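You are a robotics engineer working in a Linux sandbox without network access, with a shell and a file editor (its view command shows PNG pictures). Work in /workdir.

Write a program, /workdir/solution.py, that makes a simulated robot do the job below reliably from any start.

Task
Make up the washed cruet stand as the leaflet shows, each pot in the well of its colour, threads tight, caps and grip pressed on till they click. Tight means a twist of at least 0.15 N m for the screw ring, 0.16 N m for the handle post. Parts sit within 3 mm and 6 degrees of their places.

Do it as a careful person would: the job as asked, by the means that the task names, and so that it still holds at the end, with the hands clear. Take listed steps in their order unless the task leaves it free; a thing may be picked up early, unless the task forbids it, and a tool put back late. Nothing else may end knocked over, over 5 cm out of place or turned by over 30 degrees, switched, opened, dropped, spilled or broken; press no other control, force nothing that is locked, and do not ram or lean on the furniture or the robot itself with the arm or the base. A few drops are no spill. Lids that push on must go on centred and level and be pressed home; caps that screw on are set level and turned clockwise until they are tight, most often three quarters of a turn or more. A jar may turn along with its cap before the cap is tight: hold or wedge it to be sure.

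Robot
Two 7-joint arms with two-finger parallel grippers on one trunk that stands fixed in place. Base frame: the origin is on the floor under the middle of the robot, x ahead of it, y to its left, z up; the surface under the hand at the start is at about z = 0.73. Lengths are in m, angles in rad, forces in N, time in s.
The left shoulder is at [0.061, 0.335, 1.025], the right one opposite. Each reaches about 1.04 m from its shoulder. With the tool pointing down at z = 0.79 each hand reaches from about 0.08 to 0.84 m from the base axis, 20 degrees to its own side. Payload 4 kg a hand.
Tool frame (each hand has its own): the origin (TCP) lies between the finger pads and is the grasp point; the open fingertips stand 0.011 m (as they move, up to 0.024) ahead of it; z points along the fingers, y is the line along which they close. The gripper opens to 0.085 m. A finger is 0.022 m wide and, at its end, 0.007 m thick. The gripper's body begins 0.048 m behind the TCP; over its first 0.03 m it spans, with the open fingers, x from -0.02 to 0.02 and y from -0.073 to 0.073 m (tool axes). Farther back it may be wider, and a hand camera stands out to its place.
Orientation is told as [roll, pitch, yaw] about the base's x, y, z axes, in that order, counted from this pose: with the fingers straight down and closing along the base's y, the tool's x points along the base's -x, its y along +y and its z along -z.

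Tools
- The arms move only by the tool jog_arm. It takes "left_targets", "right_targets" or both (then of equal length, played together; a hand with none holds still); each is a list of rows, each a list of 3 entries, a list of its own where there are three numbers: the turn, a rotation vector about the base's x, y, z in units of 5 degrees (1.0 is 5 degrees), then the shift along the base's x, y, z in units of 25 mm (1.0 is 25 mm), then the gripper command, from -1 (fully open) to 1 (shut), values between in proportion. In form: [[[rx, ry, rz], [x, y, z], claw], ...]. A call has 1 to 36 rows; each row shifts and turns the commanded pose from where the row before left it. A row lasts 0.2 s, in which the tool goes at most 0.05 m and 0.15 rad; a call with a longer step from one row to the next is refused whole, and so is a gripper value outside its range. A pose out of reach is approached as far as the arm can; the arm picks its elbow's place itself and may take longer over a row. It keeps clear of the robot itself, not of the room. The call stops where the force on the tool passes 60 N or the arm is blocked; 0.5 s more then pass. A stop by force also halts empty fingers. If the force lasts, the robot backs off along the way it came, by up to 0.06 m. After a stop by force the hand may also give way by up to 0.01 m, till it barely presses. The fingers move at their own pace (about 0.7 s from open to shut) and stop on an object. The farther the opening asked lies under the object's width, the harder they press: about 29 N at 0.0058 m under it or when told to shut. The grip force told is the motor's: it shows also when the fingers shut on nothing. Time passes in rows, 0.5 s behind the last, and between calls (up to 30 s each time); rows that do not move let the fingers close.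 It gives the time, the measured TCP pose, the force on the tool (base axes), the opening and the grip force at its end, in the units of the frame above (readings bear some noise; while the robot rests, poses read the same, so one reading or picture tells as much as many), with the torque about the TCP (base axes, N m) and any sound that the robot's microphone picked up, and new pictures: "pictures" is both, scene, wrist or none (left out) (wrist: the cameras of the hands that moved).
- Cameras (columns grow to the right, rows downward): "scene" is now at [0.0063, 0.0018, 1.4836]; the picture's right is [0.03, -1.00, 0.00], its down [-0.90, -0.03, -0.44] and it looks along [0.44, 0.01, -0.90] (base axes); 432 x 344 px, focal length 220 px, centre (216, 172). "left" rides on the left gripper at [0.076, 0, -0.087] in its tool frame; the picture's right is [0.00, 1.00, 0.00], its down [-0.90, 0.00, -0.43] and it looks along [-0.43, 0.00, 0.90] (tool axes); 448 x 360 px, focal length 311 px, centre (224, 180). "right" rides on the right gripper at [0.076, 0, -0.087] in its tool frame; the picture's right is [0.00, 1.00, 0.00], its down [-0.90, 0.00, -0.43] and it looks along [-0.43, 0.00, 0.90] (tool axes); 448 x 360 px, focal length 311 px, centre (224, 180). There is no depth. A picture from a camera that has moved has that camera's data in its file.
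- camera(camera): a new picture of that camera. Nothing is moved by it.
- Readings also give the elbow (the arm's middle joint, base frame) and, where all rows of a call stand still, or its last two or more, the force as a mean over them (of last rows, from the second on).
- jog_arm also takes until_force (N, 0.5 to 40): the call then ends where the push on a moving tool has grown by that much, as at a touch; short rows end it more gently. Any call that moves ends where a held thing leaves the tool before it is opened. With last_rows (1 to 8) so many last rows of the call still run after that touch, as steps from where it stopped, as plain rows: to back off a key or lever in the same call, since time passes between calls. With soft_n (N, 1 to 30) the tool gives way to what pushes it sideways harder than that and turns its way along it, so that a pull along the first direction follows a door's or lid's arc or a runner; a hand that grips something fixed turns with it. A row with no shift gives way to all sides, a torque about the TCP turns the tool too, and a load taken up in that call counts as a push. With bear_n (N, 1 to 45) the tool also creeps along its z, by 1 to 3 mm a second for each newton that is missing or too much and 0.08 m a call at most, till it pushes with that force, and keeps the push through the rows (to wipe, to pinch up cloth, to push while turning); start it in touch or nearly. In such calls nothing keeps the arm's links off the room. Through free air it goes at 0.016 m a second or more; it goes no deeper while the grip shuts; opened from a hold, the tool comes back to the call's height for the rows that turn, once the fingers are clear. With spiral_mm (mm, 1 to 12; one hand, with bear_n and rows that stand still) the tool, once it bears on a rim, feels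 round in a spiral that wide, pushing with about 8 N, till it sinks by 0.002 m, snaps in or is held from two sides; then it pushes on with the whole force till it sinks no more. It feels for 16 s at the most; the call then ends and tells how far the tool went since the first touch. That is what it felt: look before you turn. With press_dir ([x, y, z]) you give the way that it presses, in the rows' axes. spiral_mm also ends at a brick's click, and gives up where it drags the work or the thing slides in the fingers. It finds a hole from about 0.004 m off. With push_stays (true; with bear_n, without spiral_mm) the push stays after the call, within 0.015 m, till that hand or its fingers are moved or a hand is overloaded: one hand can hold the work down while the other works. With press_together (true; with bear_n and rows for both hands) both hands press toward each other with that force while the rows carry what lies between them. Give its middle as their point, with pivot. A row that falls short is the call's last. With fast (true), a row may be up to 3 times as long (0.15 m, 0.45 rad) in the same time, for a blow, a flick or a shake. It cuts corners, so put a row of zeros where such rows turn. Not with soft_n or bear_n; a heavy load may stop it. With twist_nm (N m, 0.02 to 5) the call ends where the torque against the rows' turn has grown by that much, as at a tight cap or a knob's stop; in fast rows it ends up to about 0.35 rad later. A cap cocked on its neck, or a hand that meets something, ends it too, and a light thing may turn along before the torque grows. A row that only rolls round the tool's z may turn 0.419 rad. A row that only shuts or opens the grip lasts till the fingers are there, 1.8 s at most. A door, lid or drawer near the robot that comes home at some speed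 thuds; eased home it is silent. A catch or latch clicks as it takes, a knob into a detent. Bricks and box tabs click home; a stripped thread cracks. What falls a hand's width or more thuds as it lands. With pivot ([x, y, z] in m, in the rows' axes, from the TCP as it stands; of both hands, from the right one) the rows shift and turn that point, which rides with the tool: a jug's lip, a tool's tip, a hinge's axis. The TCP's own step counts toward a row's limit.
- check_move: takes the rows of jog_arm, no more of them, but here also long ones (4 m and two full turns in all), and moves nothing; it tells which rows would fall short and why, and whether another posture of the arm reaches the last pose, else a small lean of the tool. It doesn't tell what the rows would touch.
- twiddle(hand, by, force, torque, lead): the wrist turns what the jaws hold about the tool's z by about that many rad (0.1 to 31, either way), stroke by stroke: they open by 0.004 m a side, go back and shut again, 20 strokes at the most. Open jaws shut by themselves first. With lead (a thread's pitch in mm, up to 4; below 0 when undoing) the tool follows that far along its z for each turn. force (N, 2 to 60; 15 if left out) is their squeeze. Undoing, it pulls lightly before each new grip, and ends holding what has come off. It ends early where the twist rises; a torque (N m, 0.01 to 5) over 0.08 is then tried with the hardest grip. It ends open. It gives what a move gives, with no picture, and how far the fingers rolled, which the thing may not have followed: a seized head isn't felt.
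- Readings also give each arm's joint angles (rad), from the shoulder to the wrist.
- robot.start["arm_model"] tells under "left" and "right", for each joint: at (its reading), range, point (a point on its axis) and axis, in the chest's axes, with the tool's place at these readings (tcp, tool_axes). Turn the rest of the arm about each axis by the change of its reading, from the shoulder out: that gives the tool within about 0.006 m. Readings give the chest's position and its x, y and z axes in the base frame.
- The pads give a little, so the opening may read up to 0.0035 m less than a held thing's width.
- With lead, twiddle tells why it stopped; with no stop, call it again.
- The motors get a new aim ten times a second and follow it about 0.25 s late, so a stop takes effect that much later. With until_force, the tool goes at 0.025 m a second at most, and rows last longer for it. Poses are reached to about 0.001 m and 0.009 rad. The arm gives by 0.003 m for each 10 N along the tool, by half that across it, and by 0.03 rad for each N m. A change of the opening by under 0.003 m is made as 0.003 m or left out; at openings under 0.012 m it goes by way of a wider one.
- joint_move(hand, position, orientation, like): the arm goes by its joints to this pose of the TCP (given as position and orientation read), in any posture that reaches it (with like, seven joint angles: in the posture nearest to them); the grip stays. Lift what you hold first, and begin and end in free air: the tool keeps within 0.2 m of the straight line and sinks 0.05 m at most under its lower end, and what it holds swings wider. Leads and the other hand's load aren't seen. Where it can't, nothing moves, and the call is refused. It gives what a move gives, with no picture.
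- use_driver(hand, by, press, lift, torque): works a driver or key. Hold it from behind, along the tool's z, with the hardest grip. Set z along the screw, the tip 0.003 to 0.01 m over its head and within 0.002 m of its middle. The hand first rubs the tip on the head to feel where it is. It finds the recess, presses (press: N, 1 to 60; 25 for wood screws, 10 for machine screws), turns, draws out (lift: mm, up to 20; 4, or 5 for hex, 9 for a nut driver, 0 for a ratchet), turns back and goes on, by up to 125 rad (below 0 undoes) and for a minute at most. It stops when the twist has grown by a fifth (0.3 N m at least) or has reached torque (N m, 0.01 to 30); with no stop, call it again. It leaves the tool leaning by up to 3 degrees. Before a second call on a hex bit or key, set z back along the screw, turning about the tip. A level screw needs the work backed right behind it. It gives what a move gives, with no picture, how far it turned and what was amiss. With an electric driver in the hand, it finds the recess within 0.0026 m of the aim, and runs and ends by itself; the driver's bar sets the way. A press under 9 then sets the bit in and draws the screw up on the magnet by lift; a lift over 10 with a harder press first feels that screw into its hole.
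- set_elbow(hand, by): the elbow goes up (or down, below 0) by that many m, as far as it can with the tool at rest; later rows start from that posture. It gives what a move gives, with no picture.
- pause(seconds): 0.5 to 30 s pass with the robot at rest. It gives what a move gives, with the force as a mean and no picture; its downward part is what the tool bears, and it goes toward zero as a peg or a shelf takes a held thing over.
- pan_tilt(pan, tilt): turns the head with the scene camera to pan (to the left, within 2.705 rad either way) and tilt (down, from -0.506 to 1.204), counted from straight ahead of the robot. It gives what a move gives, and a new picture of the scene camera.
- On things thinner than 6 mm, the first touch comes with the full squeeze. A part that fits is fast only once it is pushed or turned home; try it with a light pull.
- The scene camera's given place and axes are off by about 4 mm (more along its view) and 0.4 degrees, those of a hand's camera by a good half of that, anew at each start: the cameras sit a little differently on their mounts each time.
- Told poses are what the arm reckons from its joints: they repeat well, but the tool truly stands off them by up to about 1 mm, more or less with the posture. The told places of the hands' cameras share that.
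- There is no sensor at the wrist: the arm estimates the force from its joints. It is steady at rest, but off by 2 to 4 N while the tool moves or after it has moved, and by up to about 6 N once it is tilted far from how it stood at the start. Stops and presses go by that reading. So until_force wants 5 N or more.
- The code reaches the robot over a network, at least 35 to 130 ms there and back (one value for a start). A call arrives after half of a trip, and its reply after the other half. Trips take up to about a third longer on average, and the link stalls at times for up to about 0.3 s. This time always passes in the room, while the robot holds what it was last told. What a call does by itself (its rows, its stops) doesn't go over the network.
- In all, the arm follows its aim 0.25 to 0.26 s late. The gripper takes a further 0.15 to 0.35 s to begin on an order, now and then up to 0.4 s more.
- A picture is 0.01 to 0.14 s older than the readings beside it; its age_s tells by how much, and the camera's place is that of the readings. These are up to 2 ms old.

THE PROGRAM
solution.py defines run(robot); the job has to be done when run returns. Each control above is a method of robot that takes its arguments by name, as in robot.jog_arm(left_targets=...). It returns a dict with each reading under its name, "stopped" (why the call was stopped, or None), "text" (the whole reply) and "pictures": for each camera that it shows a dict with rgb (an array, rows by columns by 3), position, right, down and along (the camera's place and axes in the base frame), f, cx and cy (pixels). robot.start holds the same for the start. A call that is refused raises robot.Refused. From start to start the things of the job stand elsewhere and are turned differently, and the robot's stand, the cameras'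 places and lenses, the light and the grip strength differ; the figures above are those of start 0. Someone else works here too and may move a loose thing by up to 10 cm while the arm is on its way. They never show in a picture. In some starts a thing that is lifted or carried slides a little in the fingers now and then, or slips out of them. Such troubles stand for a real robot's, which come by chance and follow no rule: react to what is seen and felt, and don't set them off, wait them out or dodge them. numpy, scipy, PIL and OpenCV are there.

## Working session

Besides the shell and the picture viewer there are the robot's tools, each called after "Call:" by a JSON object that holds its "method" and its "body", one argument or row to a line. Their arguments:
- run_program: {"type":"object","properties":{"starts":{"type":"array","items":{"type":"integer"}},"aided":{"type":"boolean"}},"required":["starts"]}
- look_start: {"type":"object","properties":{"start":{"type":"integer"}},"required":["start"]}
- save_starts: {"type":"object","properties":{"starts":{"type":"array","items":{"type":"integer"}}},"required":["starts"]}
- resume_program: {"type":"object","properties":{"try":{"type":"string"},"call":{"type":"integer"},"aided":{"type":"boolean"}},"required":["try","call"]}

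Start 0 reads:
time: 0.0
left_position: [0.5352, 0.0921, 0.9838]
left_orientation: [0.0, 0.0, -0.002]
left_wrist_force: [0.0, 0.0, 0.0]
left_moment: [0.0, 0.0, 0.0]
left_gripper_width: 0.0852
left_gripper_force: 0.0
left_joint angles: [0.195, 0.628, -0.496, 1.255, 0.291, 1.328, 2.464]
left_elbow: [0.3011, 0.2889, 1.3671]
right_position: [0.4598, -0.2906, 1.0171]
right_orientation: [0.0, -0.002, 0.0]
right_wrist_force: [0.0, 0.0, 0.0]
right_moment: [0.0, 0.0, 0.0]
right_gripper_width: 0.0852
right_gripper_force: 0.2
right_joint angles: [-0.754, 0.696, -1.501, 1.634, 0.698, 1.477, 2.337]
right_elbow: [0.2462, -0.52, 1.352]
chest position: [0.0, 0.0, 1.0247]
chest axes: [[1.0, 0.0004, 0.0], [-0.0004, 1.0, 0.0], [0.0, 0.0, 1.0]]
head pan, tilt: [0.028, 1.119]
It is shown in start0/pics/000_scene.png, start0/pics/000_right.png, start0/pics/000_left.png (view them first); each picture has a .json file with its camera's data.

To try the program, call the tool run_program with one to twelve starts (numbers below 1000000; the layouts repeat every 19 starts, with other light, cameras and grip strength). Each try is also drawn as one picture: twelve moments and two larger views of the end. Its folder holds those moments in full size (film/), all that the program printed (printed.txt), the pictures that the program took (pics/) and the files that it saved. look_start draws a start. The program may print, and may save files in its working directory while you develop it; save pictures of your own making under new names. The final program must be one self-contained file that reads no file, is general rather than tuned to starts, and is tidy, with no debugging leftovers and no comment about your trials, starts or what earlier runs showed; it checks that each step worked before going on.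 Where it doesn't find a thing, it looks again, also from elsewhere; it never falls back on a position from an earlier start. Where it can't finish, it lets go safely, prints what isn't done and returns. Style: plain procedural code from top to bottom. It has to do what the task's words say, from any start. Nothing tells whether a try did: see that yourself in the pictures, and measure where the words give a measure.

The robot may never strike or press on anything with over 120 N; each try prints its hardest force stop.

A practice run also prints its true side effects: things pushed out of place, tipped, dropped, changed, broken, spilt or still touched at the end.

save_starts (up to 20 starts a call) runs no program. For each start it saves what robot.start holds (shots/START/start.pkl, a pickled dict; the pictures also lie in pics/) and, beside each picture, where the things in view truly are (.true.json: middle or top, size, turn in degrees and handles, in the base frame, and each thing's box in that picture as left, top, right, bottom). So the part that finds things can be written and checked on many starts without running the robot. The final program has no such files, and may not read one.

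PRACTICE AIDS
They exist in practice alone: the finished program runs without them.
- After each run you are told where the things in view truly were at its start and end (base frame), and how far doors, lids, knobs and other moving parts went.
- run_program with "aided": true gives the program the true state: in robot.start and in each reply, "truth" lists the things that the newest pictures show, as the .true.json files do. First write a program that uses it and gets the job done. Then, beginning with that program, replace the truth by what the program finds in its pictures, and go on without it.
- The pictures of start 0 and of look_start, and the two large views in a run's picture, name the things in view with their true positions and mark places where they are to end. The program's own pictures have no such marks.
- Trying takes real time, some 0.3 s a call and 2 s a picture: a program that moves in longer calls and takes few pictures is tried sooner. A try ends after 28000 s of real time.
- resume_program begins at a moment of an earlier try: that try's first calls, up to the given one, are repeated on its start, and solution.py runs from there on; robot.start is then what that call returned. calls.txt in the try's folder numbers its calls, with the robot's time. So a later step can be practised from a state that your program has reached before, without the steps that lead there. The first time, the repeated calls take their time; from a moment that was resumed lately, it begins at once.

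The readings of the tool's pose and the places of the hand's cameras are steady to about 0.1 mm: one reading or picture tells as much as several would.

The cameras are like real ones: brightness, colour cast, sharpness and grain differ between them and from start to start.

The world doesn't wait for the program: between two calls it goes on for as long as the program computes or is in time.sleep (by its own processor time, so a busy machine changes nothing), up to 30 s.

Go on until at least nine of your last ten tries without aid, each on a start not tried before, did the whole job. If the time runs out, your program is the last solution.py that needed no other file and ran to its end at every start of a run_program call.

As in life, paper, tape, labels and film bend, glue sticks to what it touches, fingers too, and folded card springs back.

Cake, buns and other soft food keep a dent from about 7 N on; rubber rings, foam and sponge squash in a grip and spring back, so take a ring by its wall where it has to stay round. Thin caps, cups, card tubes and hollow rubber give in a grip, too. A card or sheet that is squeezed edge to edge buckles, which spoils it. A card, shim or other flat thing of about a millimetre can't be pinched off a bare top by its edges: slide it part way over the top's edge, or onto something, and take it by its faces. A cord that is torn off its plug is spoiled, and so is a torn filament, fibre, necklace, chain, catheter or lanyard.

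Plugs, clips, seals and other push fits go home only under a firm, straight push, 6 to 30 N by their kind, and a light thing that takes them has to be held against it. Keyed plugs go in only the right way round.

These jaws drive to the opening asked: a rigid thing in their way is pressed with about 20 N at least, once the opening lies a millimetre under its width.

```bash
cd /workdir; ls -laR . | head -50; cat start0/pics/*.json; nproc; free -g; python3 -V; pip list 2>/dev/null
```

```text
.:
total 16
drwxr-xr-x  4 agent agent 4096 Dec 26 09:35 .
drwxr-xr-x 22 root  root  4096 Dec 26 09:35 ..
drwxr-xr-x  2 agent agent 4096 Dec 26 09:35 pics
drwxr-xr-x  3 agent agent 4096 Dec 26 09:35 start0

./pics:
total 8
drwxr-xr-x 2 agent agent 4096 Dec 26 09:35 .
drwxr-xr-x 4 agent agent 4096 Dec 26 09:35 ..

./start0:
total 12
drwxr-xr-x 3 agent agent 4096 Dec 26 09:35 .
drwxr-xr-x 4 agent agent 4096 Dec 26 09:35 ..
drwxr-xr-x 2 agent agent 4096 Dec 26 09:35 pics

./start0/pics:
total 680
drwxr-xr-x 2 agent agent   4096 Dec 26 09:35 .
drwxr-xr-x 3 agent agent   4096 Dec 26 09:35 ..
-rw-r--r-- 1 agent agent    194 Jan  1  1970 000_left.json
-rw-r--r-- 1 agent agent 204489 Jan  1  1970 000_left.png
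-rw-r--r-- 1 agent agent    197 Jan  1  1970 000_right.json
-rw-r--r-- 1 agent agent 229641 Jan  1  1970 000_right.png
-rw-r--r-- 1 agent agent    198 Jan  1  1970 000_scene.json
-rw-r--r-- 1 agent agent 233711 Jan  1  1970 000_scene.png
{"position": [0.4594, 0.0916, 1.0694], "right": [0.0017, 1.0, 0.0005], "down": [0.9024, -0.0019, 0.4308], "along": [0.4308, -0.0003, -0.9024], "f": 310.9, "cx": 224.0, "cy": 180.0, "age_s": 0.1}{"position": [0.3843, -0.2897, 1.1043], "right": [0.0007, 1.0, 0.0002], "down": [0.9015, -0.0007, 0.4328], "along": [0.4328, -0.0001, -0.9015], "f": 310.9, "cx": 224.0, "cy": 180.0, "age_s": 0.086}{"position": [0.0063, 0.0018, 1.4836], "right": [0.0281, -0.9996, 0.0], "down": [-0.8994, -0.0253, -0.4364], "along": [0.4362, 0.0123, -0.8997], "f": 220.0, "cx": 216.0, "cy": 172.0, "age_s": 0.086}2
               total        used        free      shared  buff/cache   available
Mem:               3           0           3           0           0           3
Swap:              0           0           0
Python 3.13.15
```

View /workdir/start0/pics/000_scene.png

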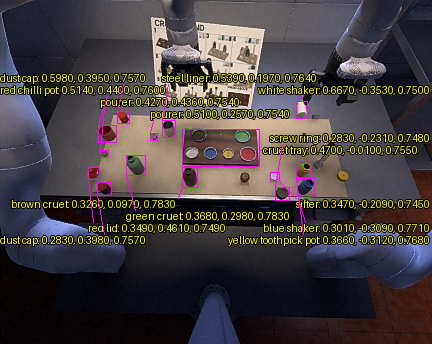

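View /workdir/start0/pics/000_right.png

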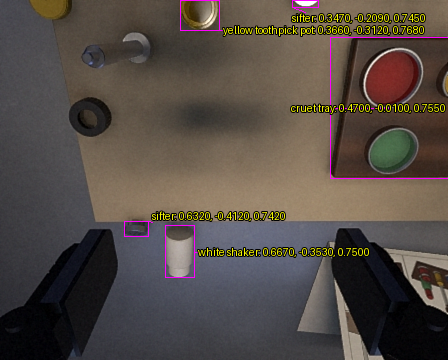

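View /workdir/start0/pics/000_left.png

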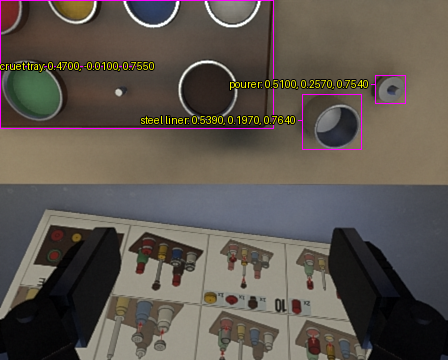

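Call:
{"method": "save_starts", "body": {
  "starts": [0,1,2,3,4,5,6,7,8,9,10,11,12,13,14,15,16,17,18]
}}

```text
shots/0: start.pkl, pics/000_scene.true.json, pics/000_right.true.json, pics/000_left.true.json
shots/1: start.pkl, pics/000_scene.true.json, pics/000_right.true.json, pics/000_left.true.json
shots/2: start.pkl, pics/000_scene.true.json, pics/000_right.true.json, pics/000_left.true.json
shots/3: start.pkl, pics/000_scene.true.json, pics/000_right.true.json, pics/000_left.true.json
shots/4: start.pkl, pics/000_scene.true.json, pics/000_right.true.json, pics/000_left.true.json
shots/5: start.pkl, pics/000_scene.true.json, pics/000_right.true.json, pics/000_left.true.json
shots/6: start.pkl, pics/000_scene.true.json, pics/000_right.true.json, pics/000_left.true.json
shots/7: start.pkl, pics/000_scene.true.json, pics/000_right.true.json, pics/000_left.true.json
shots/8: start.pkl, pics/000_scene.true.json, pics/000_right.true.json, pics/000_left.true.json
shots/9: start.pkl, pics/000_scene.true.json, pics/000_right.true.json, pics/000_left.true.json
shots/10: start.pkl, pics/000_scene.true.json, pics/000_right.true.json, pics/000_left.true.json
shots/11: start.pkl, pics/000_scene.true.json, pics/000_right.true.json, pics/000_left.true.json
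shots/12: start.pkl, pics/000_scene.true.json, pics/000_right.true.json, pics/000_left.true.json
shots/13: start.pkl, pics/000_scene.true.json, pics/000_right.true.json, pics/000_left.true.json
shots/14: start.pkl, pics/000_scene.true.json, pics/000_right.true.json, pics/000_left.true.json
shots/15: start.pkl, pics/000_scene.true.json, pics/000_right.true.json, pics/000_left.true.json
shots/16: start.pkl, pics/000_scene.true.json, pics/000_right.true.json, pics/000_left.true.json
shots/17: start.pkl, pics/000_scene.true.json, pics/000_right.true.json, pics/000_left.true.json
shots/18: start.pkl, pics/000_scene.true.json, pics/000_right.true.json, pics/000_left.true.json
```

Call:
{"method": "look_start", "body": {
  "start": 1
}}

```text
time: 0.0
left_position: [0.4577, 0.0424, 1.0049]
left_orientation: [0.0, 0.0, 0.002]
left_wrist_force: [0.0, 0.0, 0.0]
left_moment: [0.0, 0.0, 0.0]
left_gripper_width: 0.0853
left_gripper_force: 0.2
left_joint angles: [0.412, 0.492, -0.342, 1.375, 0.166, 1.302, 2.379]
left_elbow: [0.2429, 0.2561, 1.397]
right_position: [0.5109, -0.4127, 1.0752]
right_orientation: [0.0, -0.002, 0.0]
right_wrist_force: [0.0, 0.0, 0.0]
right_moment: [0.0, 0.0, 0.0]
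right_gripper_width: 0.0853
right_gripper_force: 0.1
right_joint angles: [0.463, 0.48, 1.072, 1.356, -0.417, 1.543, -2.573]
right_elbow: [0.242, -0.2491, 1.396]
chest position: [-0.0, 0.0, 1.0249]
chest axes: [[1.0, 0.0004, 0.0], [-0.0004, 1.0, 0.0], [0.0, 0.0, 1.0]]
head pan, tilt: [-0.002, 0.942]
pictures: runs/002_start1/pics/000_scene.png, runs/002_start1/pics/000_right.png, runs/002_start1/pics/000_left.png
```

```bash
cd /workdir; ls -R shots/0 runs; cat shots/0/pics/000_scene.true.json; echo; python3 -c "
import pickle
d=pickle.load(open('shots/0/start.pkl','rb'))
for k,v in d.items():
    if k=='pictures':
        for c,p in v.items(): print(c,{a:(b if a!='rgb' else b.shape) for a,b in p.items()})
    else: print(k,':',v)
"; python3 -c "
import numpy, scipy, cv2, PIL; print(numpy.__version__, scipy.__version__, cv2.__version__, PIL.__version__)"; python3 -c "import matplotlib" ; python3 -c "import torch"; python3 -c "import sklearn"; python3 -c "import numba"; which gcc g++ cc
```

```text
runs:
002_start1

runs/002_start1:
pics

runs/002_start1/pics:
000_left.json
000_left.png
000_right.json
000_right.png
000_scene.json
000_scene.png

shots/0:
pics
start.pkl

shots/0/pics:
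000_left.json
000_left.png
000_left.true.json
000_right.json
000_right.png
000_right.true.json
000_scene.json
000_scene.png
000_scene.true.json
{"time_s": 0.0, "things": [{"name": "cruet tray", "centre": [0.47, -0.01, 0.755], "size": [0.29, 0.16, 0.034], "yaw": -90.0, "tilt": 0, "foot_top_z": [0.738, 0.772], "box": [182, 129, 259, 166]}, {"name": "brown cruet", "centre": [0.326, 0.097, 0.783], "size": [0.048, 0.048, 0.09], "yaw": -77.0, "tilt": 0, "foot_top_z": [0.738, 0.828], "box": [182, 167, 197, 187]}, {"name": "pourer", "centre": [0.51, 0.257, 0.754], "size": [0.026, 0.026, 0.032], "yaw": -16.0, "tilt": 0, "foot_top_z": [0.738, 0.77], "box": [150, 133, 157, 140]}, {"name": "green cruet", "centre": [0.368, 0.298, 0.783], "size": [0.048, 0.048, 0.09], "yaw": -173.0, "tilt": 0, "foot_top_z": [0.738, 0.828], "box": [126, 155, 145, 175]}, {"name": "pourer", "centre": [0.427, 0.436, 0.754], "size": [0.026, 0.026, 0.032], "yaw": 38.0, "tilt": 0, "foot_top_z": [0.738, 0.77], "box": [100, 150, 108, 157]}, {"name": "white shaker", "centre": [0.667, -0.353, 0.75], "size": [0.04, 0.04, 0.066], "yaw": 86.0, "tilt": 90, "foot_top_z": [0.726, 0.773], "box": [296, 101, 307, 118]}, {"name": "sifter", "centre": [0.347, -0.209, 0.745], "size": [0.031, 0.031, 0.015], "yaw": -110.0, "tilt": 0, "foot_top_z": [0.738, 0.753], "box": [270, 172, 279, 181]}, {"name": "blue shaker", "centre": [0.301, -0.309, 0.771], "size": [0.04, 0.04, 0.066], "yaw": -134.0, "tilt": 0, "foot_top_z": [0.738, 0.804], "box": [297, 178, 314, 195]}, {"name": "sifter", "centre": [0.632, -0.412, 0.742], "size": [0.031, 0.031, 0.015], "yaw": -39.0, "tilt": 42, "foot_top_z": [0.722, 0.762]}, {"name": "red chilli pot", "centre": [0.514, 0.44, 0.76], "size": [0.052, 0.052, 0.044], "yaw": 0.0, "tilt": 0, "foot_top_z": [0.738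, 0.782], "box": [98, 125, 116, 142]}, {"name": "steel liner", "centre": [0.539, 0.197, 0.764], "size": [0.044, 0.044, 0.052], "yaw": 94.0, "tilt": 0, "foot_top_z": [0.738, 0.79], "box": [162, 120, 175, 137]}, {"name": "red lid", "centre": [0.349, 0.461, 0.749], "size": [0.048, 0.048, 0.028], "yaw": -16.0, "tilt": 20, "foot_top_z": [0.726, 0.772], "box": [88, 167, 99, 179]}, {"name": "yellow toothpick pot", "centre": [0.366, -0.312, 0.768], "size": [0.034, 0.034, 0.06], "yaw": -85.0, "tilt": 0, "foot_top_z": [0.738, 0.798], "box": [296, 163, 311, 178]}, {"name": "dust cap", "centre": [0.598, 0.395, 0.757], "size": [0.034, 0.034, 0.038], "yaw": 85.0, "tilt": 0, "foot_top_z": [0.738, 0.776], "box": [117, 111, 129, 123]}, {"name": "dust cap", "centre": [0.283, 0.398, 0.757], "size": [0.034, 0.034, 0.038], "yaw": -118.0, "tilt": 0, "foot_top_z": [0.738, 0.776], "box": [97, 182, 111, 195]}, {"name": "screw ring", "centre": [0.283, -0.231, 0.748], "size": [0.041, 0.041, 0.02], "yaw": 131.0, "tilt": 0, "foot_top_z": [0.738, 0.757], "box": [275, 187, 289, 200]}]}
stopped : None
text : time: 0.0
left_position: [0.5352, 0.0921, 0.9838]
left_orientation: [0.0, 0.0, -0.002]
left_wrist_force: [0.0, 0.0, 0.0]
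left_moment: [0.0, 0.0, 0.0]
left_gripper_width: 0.0852
left_gripper_force: 0.0
left_joint angles: [0.195, 0.628, -0.496, 1.255, 0.291, 1.328, 2.464]
left_elbow: [0.3011, 0.2889, 1.3671]
right_position: [0.4598, -0.2906, 1.0171]
right_orientation: [0.0, -0.002, 0.0]
right_wrist_force: [0.0, 0.0, 0.0]
right_moment: [0.0, 0.0, 0.0]
right_gripper_width: 0.0852
right_gripper_force: 0.2
right_joint angles: [-0.754, 0.696, -1.501, 1.634, 0.698, 1.477, 2.337]
right_elbow: [0.2462, -0.52, 1.352]
chest position: [0.0, 0.0, 1.0247]
chest axes: [[1.0, 0.0004, 0.0], [-0.0004, 1.0, 0.0], [0.0, 0.0, 1.0]]
head pan, tilt: [0.028, 1.119]
time : 0.0
left_position : [0.5352, 0.0921, 0.9838]
left_orientation : [0.0, 0.0, -0.002]
left_wrist_force : [0.0, 0.0, 0.0]
left_moment : [0.0, 0.0, 0.0]
left_gripper_width : 0.0852
left_gripper_force : 0.0
left_joint angles : [0.195, 0.628, -0.496, 1.255, 0.291, 1.328, 2.464]
left_elbow : [0.3011, 0.2889, 1.3671]
right_position : [0.4598, -0.2906, 1.0171]
right_orientation : [0.0, -0.002, 0.0]
right_wrist_force : [0.0, 0.0, 0.0]
right_moment : [0.0, 0.0, 0.0]
right_gripper_width : 0.0852
right_gripper_force : 0.2
right_joint angles : [-0.754, 0.696, -1.501, 1.634, 0.698, 1.477, 2.337]
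right_elbow : [0.2462, -0.52, 1.352]
chest position : [0.0, 0.0, 1.0247]
chest axes : [[1.0, 0.0004, 0.0], [-0.0004, 1.0, 0.0], [0.0, 0.0, 1.0]]
head pan, tilt : [0.028, 1.119]
scene {'position': array([0.0063, 0.0018, 1.4836]), 'right': array([ 0.0281, -0.9996,  0.    ]), 'down': array([-0.8994, -0.0253, -0.4364]), 'along': array([ 0.4362,  0.0123, -0.8997]), 'f': 220.0, 'cx': 216.0, 'cy': 172.0, 'age_s': 0.086, 'rgb': (344, 432, 3)}
right {'position': array([ 0.3843, -0.2897,  1.1043]), 'right': array([7.e-04, 1.e+00, 2.e-04]), 'down': array([ 9.015e-01, -7.000e-04,  4.328e-01]), 'along': array([ 4.328e-01, -1.000e-04, -9.015e-01]), 'f': 310.9, 'cx': 224.0, 'cy': 180.0, 'age_s': 0.086, 'rgb': (360, 448, 3)}
left {'position': array([0.4594, 0.0916, 1.0694]), 'right': array([1.7e-03, 1.0e+00, 5.0e-04]), 'down': array([ 0.9024, -0.0019,  0.4308]), 'along': array([ 4.308e-01, -3.000e-04, -9.024e-01]), 'f': 310.9, 'cx': 224.0, 'cy': 180.0, 'age_s': 0.1, 'rgb': (360, 448, 3)}
arm_model : {'left': {'at': [0.19513, 0.62867, -0.49515, 1.25437, 0.29199, 1.32907, 2.46423], 'range': [[-3.05433, 3.05433], [-2.19911, 2.19911], [-3.05433, 3.05433], [0.03491, 2.53073], [-3.05433, 3.05433], [-2.04204, 2.04204], [-3.05433, 3.05433]], 'point': [[0.06, 0.33, -0.1284], [0.061, 0.3353, 0.0], [0.1837, 0.3175, 0.1702], [0.3015, 0.2885, 0.3421], [0.4555, 0.1564, 0.2938], [0.5354, 0.0917, 0.2684], [0.5352, 0.0917, 0.1009]], 'axis': [[0.0, 0.0, -1.0], [0.1939, 0.981, 0.0], [0.5769, -0.114, 0.8088], [0.5476, 0.7887, -0.2794], [0.7555, -0.6096, -0.2402], [0.6279, 0.7783, 0.0], [-0.0006, 0.0005, -1.0]], 'slides': [False, False, False, False, False, False, False], 'tcp': [0.5351, 0.0918, -0.0411], 'tool_axes': [[-1.0, 0.0015, 0.0006], [0.0015, 1.0, 0.0005], [-0.0006, 0.0005, -1.0]]}, 'right': {'at':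 [-0.75485, 0.69656, -1.50133, 1.63345, 0.69866, 1.47725, 2.33787], 'range': [[-3.05433, 3.05433], [-2.19911, 2.19911], [-3.05433, 3.05433], [0.03491, 2.53073], [-3.05433, 3.05433], [-2.04204, 2.04204], [-3.05433, 3.05433]], 'point': [[0.06, -0.33, -0.1284], [0.0563, -0.3339, 0.0], [0.1503, -0.431, 0.1614], [0.2453, -0.5198, 0.3268], [0.3862, -0.3669, 0.3116], [0.4594, -0.2909, 0.3019], [0.4594, -0.2907, 0.1344]], 'axis': [[0.0, 0.0, 1.0], [0.6851, 0.7284, 0.0], [-0.4673, 0.4396, -0.7671], [-0.5099, 0.5748, 0.64], [-0.6916, -0.7164, 0.0924], [-0.7195, 0.6945, -0.0006], [-0.0011, -0.0003, 1.0]], 'slides': [False, False, False, False, False, False, False], 'tcp': [0.4596, -0.2906, -0.0076], 'tool_axes': [[-1.0, 0.0007, -0.0011], [0.0007, 1.0, 0.0003], [0.0011, 0.0003, -1.0]]}}
2.3.5 1.16.1 4.12.0 12.3.0Traceback (most recent call last):
  File "<string>", line 1, in <module>
    import matplotlib
ModuleNotFoundError: No module named 'matplotlib'
Traceback (most recent call last):
  File "<string>", line 1, in <module>
    import torch
ModuleNotFoundError: No module named 'torch'
Traceback (most recent call last):
  File "<string>", line 1, in <module>
    import sklearn
ModuleNotFoundError: No module named 'sklearn'
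Traceback (most recent call last):
  File "<string>", line 1, in <module>
    import numba
ModuleNotFoundError: No module named 'numba'
which: no gcc in (/usr/local/sbin:/usr/local/bin:/usr/sbin:/usr/bin:/sbin:/bin)
which: no g++ in (/usr/local/sbin:/usr/local/bin:/usr/sbin:/usr/bin:/sbin:/bin)
which: no cc in (/usr/local/sbin:/usr/local/bin:/usr/sbin:/usr/bin:/sbin:/bin)
```

View /workdir/runs/002_start1/pics/000_scene.png

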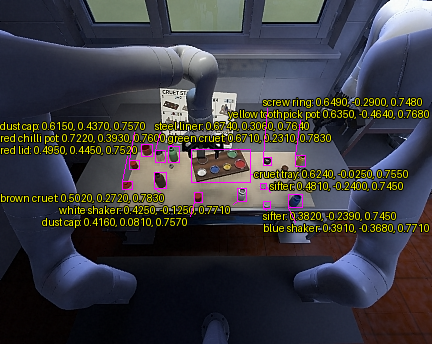

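```bash
cd /workdir; mkdir -p dev view; cat > dev/lst.py <<'E'
import json,glob,sys
for s in range(19):
    th={}
    for c in ['scene','left','right']:
        for t in json.load(open(f'shots/{s}/pics/000_{c}.true.json'))['things']:
            th[(t['name'],tuple(t['centre']))]=t
    print('---',s,len(th))
    if s<int(sys.argv[1]):
      for k,t in sorted(th.items()):
        print(f"{t['name']:22s}",t['centre'],t['size'],t['yaw'],t['tilt'],t['foot_top_z'],{a:b for a,b in t.items() if a not in('name','centre','size','yaw','tilt','foot_top_z','box')} or '')
E
python3 dev/lst.py 4
python3 -c "
from PIL import Image
for s in (0,1):
  Image.open(f'shots/{s}/pics/000_scene.png').resize((1296,1032),Image.LANCZOS).save(f'view/s{s}.png')
"
```

```text
--- 0 16
blue shaker            [0.301, -0.309, 0.771] [0.04, 0.04, 0.066] -134.0 0 [0.738, 0.804] 
brown cruet            [0.326, 0.097, 0.783] [0.048, 0.048, 0.09] -77.0 0 [0.738, 0.828] 
cruet tray             [0.47, -0.01, 0.755] [0.29, 0.16, 0.034] -90.0 0 [0.738, 0.772] 
dust cap               [0.283, 0.398, 0.757] [0.034, 0.034, 0.038] -118.0 0 [0.738, 0.776] 
dust cap               [0.598, 0.395, 0.757] [0.034, 0.034, 0.038] 85.0 0 [0.738, 0.776] 
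green cruet            [0.368, 0.298, 0.783] [0.048, 0.048, 0.09] -173.0 0 [0.738, 0.828] 
pourer                 [0.427, 0.436, 0.754] [0.026, 0.026, 0.032] 38.0 0 [0.738, 0.77] 
pourer                 [0.51, 0.257, 0.754] [0.026, 0.026, 0.032] -16.0 0 [0.738, 0.77] 
red chilli pot         [0.514, 0.44, 0.76] [0.052, 0.052, 0.044] 0.0 0 [0.738, 0.782] 
red lid                [0.349, 0.461, 0.749] [0.048, 0.048, 0.028] -16.0 20 [0.726, 0.772] 
screw ring             [0.283, -0.231, 0.748] [0.041, 0.041, 0.02] 131.0 0 [0.738, 0.757] 
sifter                 [0.347, -0.209, 0.745] [0.031, 0.031, 0.015] -110.0 0 [0.738, 0.753] 
sifter                 [0.632, -0.412, 0.742] [0.031, 0.031, 0.015] -39.0 42 [0.722, 0.762] 
steel liner            [0.539, 0.197, 0.764] [0.044, 0.044, 0.052] 94.0 0 [0.738, 0.79] 
white shaker           [0.667, -0.353, 0.75] [0.04, 0.04, 0.066] 86.0 90 [0.726, 0.773] 
yellow toothpick pot   [0.366, -0.312, 0.768] [0.034, 0.034, 0.06] -85.0 0 [0.738, 0.798] 
--- 1 16
blue shaker            [0.391, -0.368, 0.771] [0.04, 0.04, 0.066] -162.0 0 [0.738, 0.804] 
brown cruet            [0.502, 0.272, 0.783] [0.048, 0.048, 0.09] 67.0 0 [0.738, 0.828] 
cruet tray             [0.624, -0.025, 0.755] [0.29, 0.16, 0.034] -75.0 0 [0.738, 0.772] 
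dust cap               [0.416, 0.081, 0.757] [0.034, 0.034, 0.038] 43.0 0 [0.738, 0.776] 
dust cap               [0.615, 0.437, 0.757] [0.034, 0.034, 0.038] -90.0 0 [0.738, 0.776] 
green cruet            [0.671, 0.231, 0.783] [0.048, 0.048, 0.09] 119.0 0 [0.738, 0.828] 
pourer                 [0.395, 0.252, 0.754] [0.026, 0.026, 0.032] -178.0 0 [0.738, 0.77] 
pourer                 [0.609, 0.237, 0.754] [0.026, 0.026, 0.032] 95.0 0 [0.738, 0.77] 
red chilli pot         [0.722, 0.393, 0.76] [0.052, 0.052, 0.044] -171.0 0 [0.738, 0.782] 
red lid                [0.495, 0.445, 0.752] [0.048, 0.048, 0.028] 33.0 0 [0.738, 0.766] 
screw ring             [0.649, -0.29, 0.748] [0.041, 0.041, 0.02] 51.0 0 [0.738, 0.757] 
sifter                 [0.382, -0.239, 0.745] [0.031, 0.031, 0.015] 167.0 0 [0.738, 0.753] 
sifter                 [0.481, -0.24, 0.745] [0.031, 0.031, 0.015] 12.0 0 [0.738, 0.753] 
steel liner            [0.674, 0.306, 0.764] [0.044, 0.044, 0.052] 113.0 0 [0.738, 0.79] 
white shaker           [0.425, -0.125, 0.771] [0.04, 0.04, 0.066] -114.0 0 [0.738, 0.804] 
yellow toothpick pot   [0.635, -0.464, 0.768] [0.034, 0.034, 0.06] -39.0 0 [0.738, 0.798] 
--- 2 16
blue shaker            [0.602, -0.467, 0.771] [0.04, 0.04, 0.066] -19.0 0 [0.738, 0.804] 
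brown cruet            [0.578, 0.203, 0.783] [0.048, 0.048, 0.09] -14.0 0 [0.738, 0.828] 
cruet tray             [0.479, -0.069, 0.755] [0.29, 0.16, 0.034] -95.0 0 [0.738, 0.772] 
dust cap               [0.293, 0.138, 0.757] [0.034, 0.034, 0.038] 105.0 0 [0.738, 0.776] 
dust cap               [0.519, 0.132, 0.757] [0.034, 0.034, 0.038] -174.0 0 [0.738, 0.776] 
green cruet            [0.47, 0.397, 0.783] [0.048, 0.048, 0.09] -85.0 0 [0.738, 0.828] 
pourer                 [0.482, 0.34, 0.754] [0.026, 0.026, 0.032] -78.0 0 [0.738, 0.77] 
pourer                 [0.569, 0.134, 0.754] [0.026, 0.026, 0.032] 143.0 0 [0.738, 0.77] 
red chilli pot         [0.569, 0.356, 0.76] [0.052, 0.052, 0.044] -84.0 0 [0.738, 0.782] 
red lid                [0.351, 0.289, 0.752] [0.048, 0.048, 0.028] 143.0 0 [0.738, 0.766] 
screw ring             [0.327, -0.123, 0.748] [0.041, 0.041, 0.02] -131.0 0 [0.738, 0.757] 
sifter                 [0.386, -0.516, 0.745] [0.031, 0.031, 0.015] -34.0 0 [0.738, 0.753] 
sifter                 [0.622, -0.287, 0.745] [0.031, 0.031, 0.015] -4.0 0 [0.738, 0.753] 
steel liner            [0.317, 0.388, 0.764] [0.044, 0.044, 0.052] 74.0 0 [0.738, 0.79] 
white shaker           [0.5, -0.444, 0.771] [0.04, 0.04, 0.066] -113.0 0 [0.738, 0.804] 
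yellow toothpick pot   [0.612, -0.112, 0.768] [0.034, 0.034, 0.06] 36.0 0 [0.738, 0.798] 
--- 3 16
blue shaker            [0.462, -0.268, 0.771] [0.04, 0.04, 0.066] 103.0 0 [0.738, 0.804] 
brown cruet            [0.381, 0.21, 0.783] [0.048, 0.048, 0.09] 35.0 0 [0.738, 0.828] 
cruet tray             [0.47, -0.06, 0.755] [0.29, 0.16, 0.034] -90.0 0 [0.738, 0.772] 
dust cap               [0.284, 0.165, 0.757] [0.034, 0.034, 0.038] 81.0 0 [0.738, 0.776] 
dust cap               [0.357, 0.314, 0.757] [0.034, 0.034, 0.038] 43.0 0 [0.738, 0.776] 
green cruet            [0.43, 0.467, 0.753] [0.048, 0.048, 0.09] 1.0 92 [0.72, 0.785] 
pourer                 [0.291, 0.276, 0.754] [0.026, 0.026, 0.032] 29.0 0 [0.738, 0.77] 
pourer                 [0.293, 0.048, 0.754] [0.026, 0.026, 0.032] -18.0 0 [0.738, 0.77] 
red chilli pot         [0.538, 0.305, 0.76] [0.052, 0.052, 0.044] -48.0 0 [0.738, 0.782] 
red lid                [0.361, 0.41, 0.749] [0.048, 0.048, 0.028] 136.0 21 [0.724, 0.775] 
screw ring             [0.5, -0.405, 0.748] [0.041, 0.041, 0.02] -110.0 0 [0.738, 0.757] 
sifter                 [0.335, -0.109, 0.745] [0.031, 0.031, 0.015] 24.0 0 [0.738, 0.753] 
sifter                 [0.62, -0.424, 0.745] [0.031, 0.031, 0.015] -57.0 0 [0.738, 0.753] 
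steel liner            [0.461, 0.248, 0.764] [0.044, 0.044, 0.052] 179.0 0 [0.738, 0.79] 
white shaker           [0.603, -0.174, 0.771] [0.04, 0.04, 0.066] -60.0 0 [0.738, 0.804] 
yellow toothpick pot   [0.556, -0.567, 0.747] [0.034, 0.034, 0.06] 6.0 90 [0.728, 0.766] 
--- 4 16
--- 5 16
--- 6 16
--- 7 16
--- 8 16
--- 9 16
--- 10 16
--- 11 16
--- 12 16
--- 13 16
--- 14 16
--- 15 16
--- 16 16
--- 17 16
--- 18 16
```

View /workdir/view/s0.png

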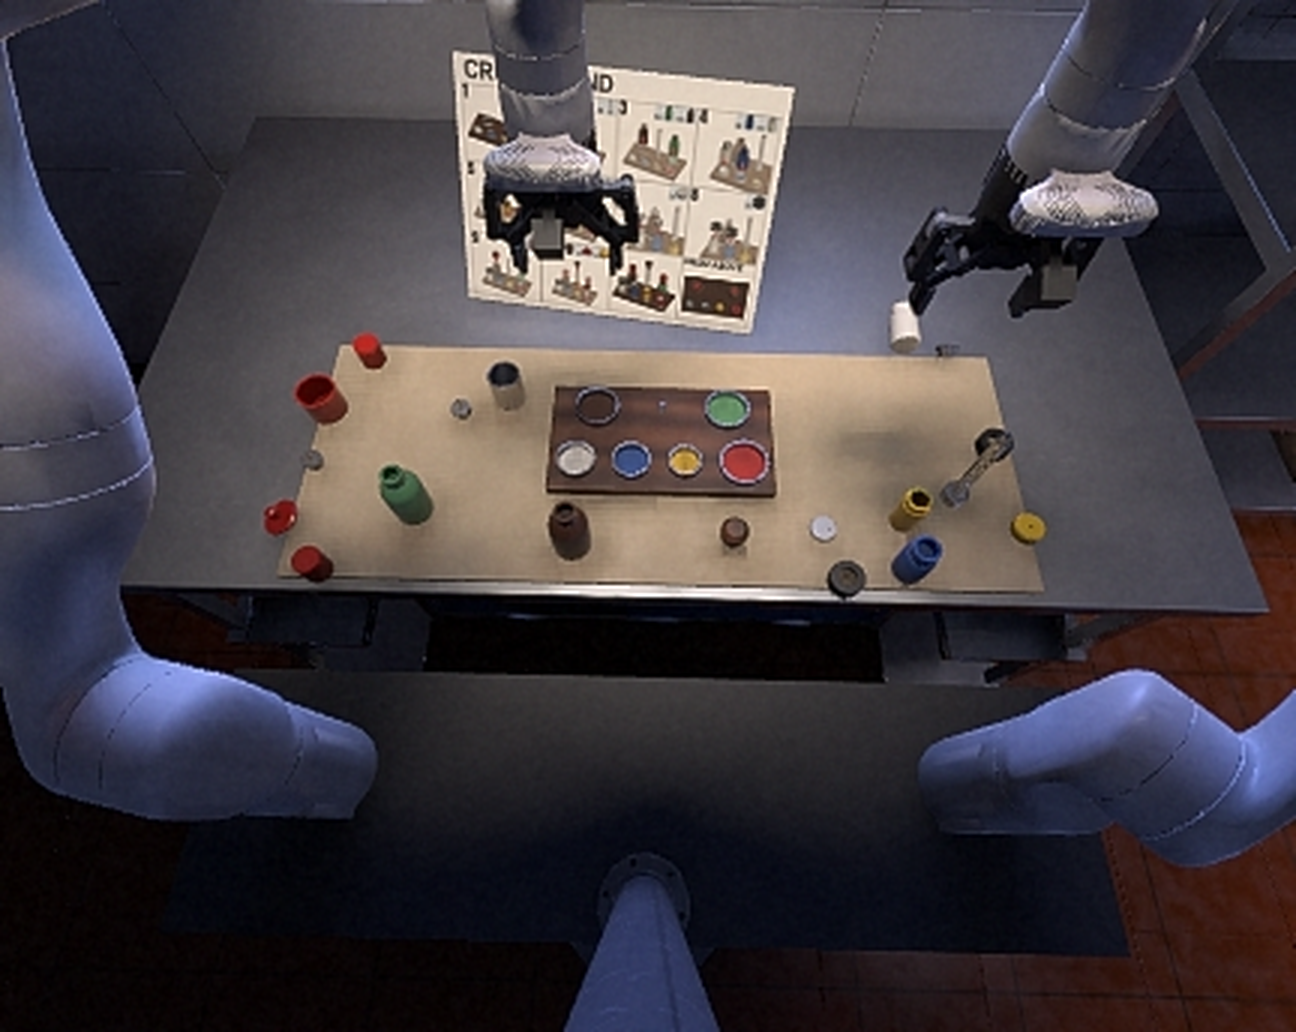

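```bash
cd /workdir; cat > dev/lst2.py <<'E'
import json,glob,sys,pickle,collections
names=collections.Counter()
for s in range(19):
    th={}
    for c in ['scene','left','right']:
        for t in json.load(open(f'shots/{s}/pics/000_{c}.true.json'))['things']:
            th[(t['name'],tuple(t['centre']))]=t
    d=pickle.load(open(f'shots/{s}/start.pkl','rb'))
    tr=[t for t in th.values() if t['name']=='cruet tray'][0]
    xs=[t['centre'][0] for t in th.values()]; ys=[t['centre'][1] for t in th.values()]
    print('---',s,'tray',tr['centre'],tr['yaw'],'x',min(xs),max(xs),'y',min(ys),max(ys),d['head pan, tilt'], d['pictures']['scene']['f'],d['pictures']['left']['f'],d['pictures']['right']['f'],d['chest position'])
    for k,t in sorted(th.items()):
        names[(t['name'],tuple(t['size']))]+=1
        if t['tilt']>0 or abs(t['foot_top_z'][0]-tr['foot_top_z'][0])>0.0015:
            print(f"      {t['name']:22s}",t['centre'],t['size'],t['yaw'],t['tilt'],t['foot_top_z'])
print(names)
E
python3 dev/lst2.py
python3 -c "
from PIL import Image
for k in range(2):
  W=Image.new('RGB',(432*3*1,344*3))
  for i in range(9):
    s=k*9+i+1
    W.paste(Image.open(f'shots/{s}/pics/000_scene.png'),((i%3)*432,(i//3)*344))
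  W.save(f'view/all{k}.png')
"
```

```text
--- 0 tray [0.47, -0.01, 0.755] -90.0 x 0.283 0.667 y -0.412 0.461 [0.028, 1.119] 220.0 310.9 310.9 [0.0, 0.0, 1.0247]
      red lid                [0.349, 0.461, 0.749] [0.048, 0.048, 0.028] -16.0 20 [0.726, 0.772]
      sifter                 [0.632, -0.412, 0.742] [0.031, 0.031, 0.015] -39.0 42 [0.722, 0.762]
      white shaker           [0.667, -0.353, 0.75] [0.04, 0.04, 0.066] 86.0 90 [0.726, 0.773]
--- 1 tray [0.624, -0.025, 0.755] -75.0 x 0.382 0.722 y -0.464 0.445 [-0.002, 0.942] 176.3 310.9 310.9 [-0.0, 0.0, 1.0249]
--- 2 tray [0.479, -0.069, 0.755] -95.0 x 0.293 0.622 y -0.516 0.397 [-0.08, 0.897] 194.0 310.9 310.9 [-0.0001, -0.0001, 1.0249]
--- 3 tray [0.47, -0.06, 0.755] -90.0 x 0.284 0.62 y -0.567 0.467 [-0.019, 1.033] 193.1 310.9 310.9 [-0.0001, -0.0002, 1.0247]
      green cruet            [0.43, 0.467, 0.753] [0.048, 0.048, 0.09] 1.0 92 [0.72, 0.785]
      red lid                [0.361, 0.41, 0.749] [0.048, 0.048, 0.028] 136.0 21 [0.724, 0.775]
      yellow toothpick pot   [0.556, -0.567, 0.747] [0.034, 0.034, 0.06] 6.0 90 [0.728, 0.766]
--- 4 tray [0.437, 0.164, 0.755] 94.0 x 0.263 0.624 y -0.358 0.589 [0.258, 1.066] 168.5 310.9 310.9 [-0.0, -0.0, 1.0248]
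      white shaker           [0.624, -0.249, 0.75] [0.04, 0.04, 0.066] 86.0 90 [0.722, 0.777]
      yellow toothpick pot   [0.539, -0.358, 0.747] [0.034, 0.034, 0.06] 180.0 90 [0.723, 0.771]
--- 5 tray [0.557, 0.078, 0.755] -25.0 x 0.377 0.733 y -0.429 0.476 [0.033, 0.941] 204.4 310.9 310.9 [0.0001, -0.0001, 1.0247]
      sifter                 [0.598, -0.429, 0.741] [0.031, 0.031, 0.015] -166.0 29 [0.725, 0.758]
      sifter                 [0.733, -0.389, 0.742] [0.031, 0.031, 0.015] -160.0 33 [0.725, 0.759]
--- 6 tray [0.47, 0.04, 0.755] -90.0 x 0.286 0.692 y -0.426 0.498 [0.079, 0.976] 208.7 310.9 310.9 [-0.0002, 0.0001, 1.0249]
      green cruet            [0.692, 0.389, 0.753] [0.048, 0.048, 0.09] 87.0 92 [0.72, 0.785]
      sifter                 [0.483, -0.426, 0.742] [0.031, 0.031, 0.015] -174.0 40 [0.725, 0.759]
--- 7 tray [0.42, 0.09, 0.755] -90.0 x 0.232 0.547 y -0.292 0.524 [0.148, 1.201] 200.7 310.9 310.9 [-0.0002, -0.0001, 1.0247]
--- 8 tray [0.42, -0.01, 0.755] -90.0 x 0.315 0.57 y -0.469 0.449 [-0.065, 1.089] 214.6 310.9 310.9 [-0.0002, 0.0002, 1.0248]
--- 9 tray [0.295, 0.096, 0.755] -89.0 x 0.239 0.589 y -0.413 0.511 [0.147, 1.066] 165.7 310.9 310.9 [0.0, 0.0001, 1.0249]
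      red chilli pot         [0.589, 0.398, 0.757] [0.052, 0.052, 0.044] 161.0 14 [0.728, 0.786]
      red lid                [0.33, 0.51, 0.749] [0.048, 0.048, 0.028] -117.0 22 [0.724, 0.774]
      steel liner            [0.251, 0.511, 0.762] [0.044, 0.044, 0.052] 53.0 22 [0.726, 0.797]
--- 10 tray [0.52, -0.01, 0.755] -90.0 x 0.343 0.671 y -0.459 0.398 [-0.031, 0.99] 193.8 310.9 310.9 [-0.0001, -0.0001, 1.0248]
--- 11 tray [0.62, -0.01, 0.755] -90.0 x 0.457 0.766 y -0.479 0.522 [0.065, 0.836] 214.1 310.9 310.9 [-0.0, 0.0001, 1.0247]
      green cruet            [0.631, 0.522, 0.753] [0.048, 0.048, 0.09] 179.0 92 [0.72, 0.785]
      pourer                 [0.457, 0.491, 0.741] [0.026, 0.026, 0.032] 175.0 124 [0.72, 0.763]
      screw ring             [0.619, -0.479, 0.745] [0.041, 0.041, 0.02] 171.0 17 [0.729, 0.761]
--- 12 tray [0.47, -0.01, 0.755] -90.0 x 0.299 0.614 y -0.442 0.463 [0.068, 1.031] 163.5 310.9 310.9 [-0.0, 0.0, 1.0247]
      steel liner            [0.408, 0.463, 0.761] [0.044, 0.044, 0.052] 146.0 19 [0.727, 0.795]
--- 13 tray [0.443, -0.038, 0.755] 93.0 x 0.241 0.585 y -0.51 0.457 [-0.01, 1.086] 184.0 310.9 310.9 [-0.0001, 0.0001, 1.0247]
      green cruet            [0.387, 0.457, 0.753] [0.048, 0.048, 0.09] 5.0 92 [0.72, 0.785]
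      screw ring             [0.585, -0.391, 0.745] [0.041, 0.041, 0.02] 178.0 17 [0.73, 0.761]
--- 14 tray [0.556, -0.138, 0.755] -77.0 x 0.396 0.782 y -0.488 0.475 [-0.068, 0.949] 188.9 310.9 310.9 [0.0001, -0.0001, 1.0249]
      brown cruet            [0.739, 0.475, 0.753] [0.048, 0.048, 0.09] 0.0 92 [0.72, 0.785]
      pourer                 [0.782, 0.184, 0.741] [0.026, 0.026, 0.032] -148.0 124 [0.718, 0.765]
--- 15 tray [0.42, 0.19, 0.755] -90.0 x 0.233 0.57 y -0.243 0.623 [0.319, 1.065] 186.4 310.9 310.9 [-0.0001, 0.0002, 1.0249]
--- 16 tray [0.57, 0.14, 0.755] -90.0 x 0.377 0.713 y -0.324 0.59 [0.19, 0.955] 208.6 310.9 310.9 [-0.0, -0.0, 1.0246]
      screw ring             [0.547, -0.324, 0.747] [0.041, 0.041, 0.02] -180.0 23 [0.73, 0.764]
--- 17 tray [0.47, 0.04, 0.755] -90.0 x 0.294 0.678 y -0.404 0.513 [0.063, 1.08] 186.9 310.9 310.9 [0.0, 0.0001, 1.0247]
      blue shaker            [0.678, -0.209, 0.75] [0.04, 0.04, 0.066] -87.0 90 [0.722, 0.777]
      steel liner            [0.611, 0.513, 0.761] [0.044, 0.044, 0.052] 41.0 19 [0.727, 0.796]
--- 18 tray [0.42, -0.06, 0.755] -90.0 x 0.232 0.583 y -0.512 0.438 [-0.052, 1.089] 179.7 310.9 310.9 [-0.0, -0.0001, 1.0247]
      dust cap               [0.238, 0.438, 0.747] [0.034, 0.034, 0.038] 7.0 90 [0.723, 0.771]
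      screw ring             [0.583, -0.329, 0.746] [0.041, 0.041, 0.02] 117.0 18 [0.728, 0.763]
Counter({('dust cap', (0.034, 0.034, 0.038)): 38, ('sifter', (0.031, 0.031, 0.015)): 38, ('pourer', (0.026, 0.026, 0.032)): 29, ('screw ring', (0.041, 0.041, 0.02)): 27, ('blue shaker', (0.04, 0.04, 0.066)): 19, ('brown cruet', (0.048, 0.048, 0.09)): 19, ('cruet tray', (0.29, 0.16, 0.034)): 19, ('green cruet', (0.048, 0.048, 0.09)): 19, ('red chilli pot', (0.052, 0.052, 0.044)): 19, ('red lid', (0.048, 0.048, 0.028)): 19, ('steel liner', (0.044, 0.044, 0.052)): 19, ('white shaker', (0.04, 0.04, 0.066)): 19, ('yellow toothpick pot', (0.034, 0.034, 0.06)): 19, ('yellow cap', (0.037, 0.037, 0.015)): 1})
```

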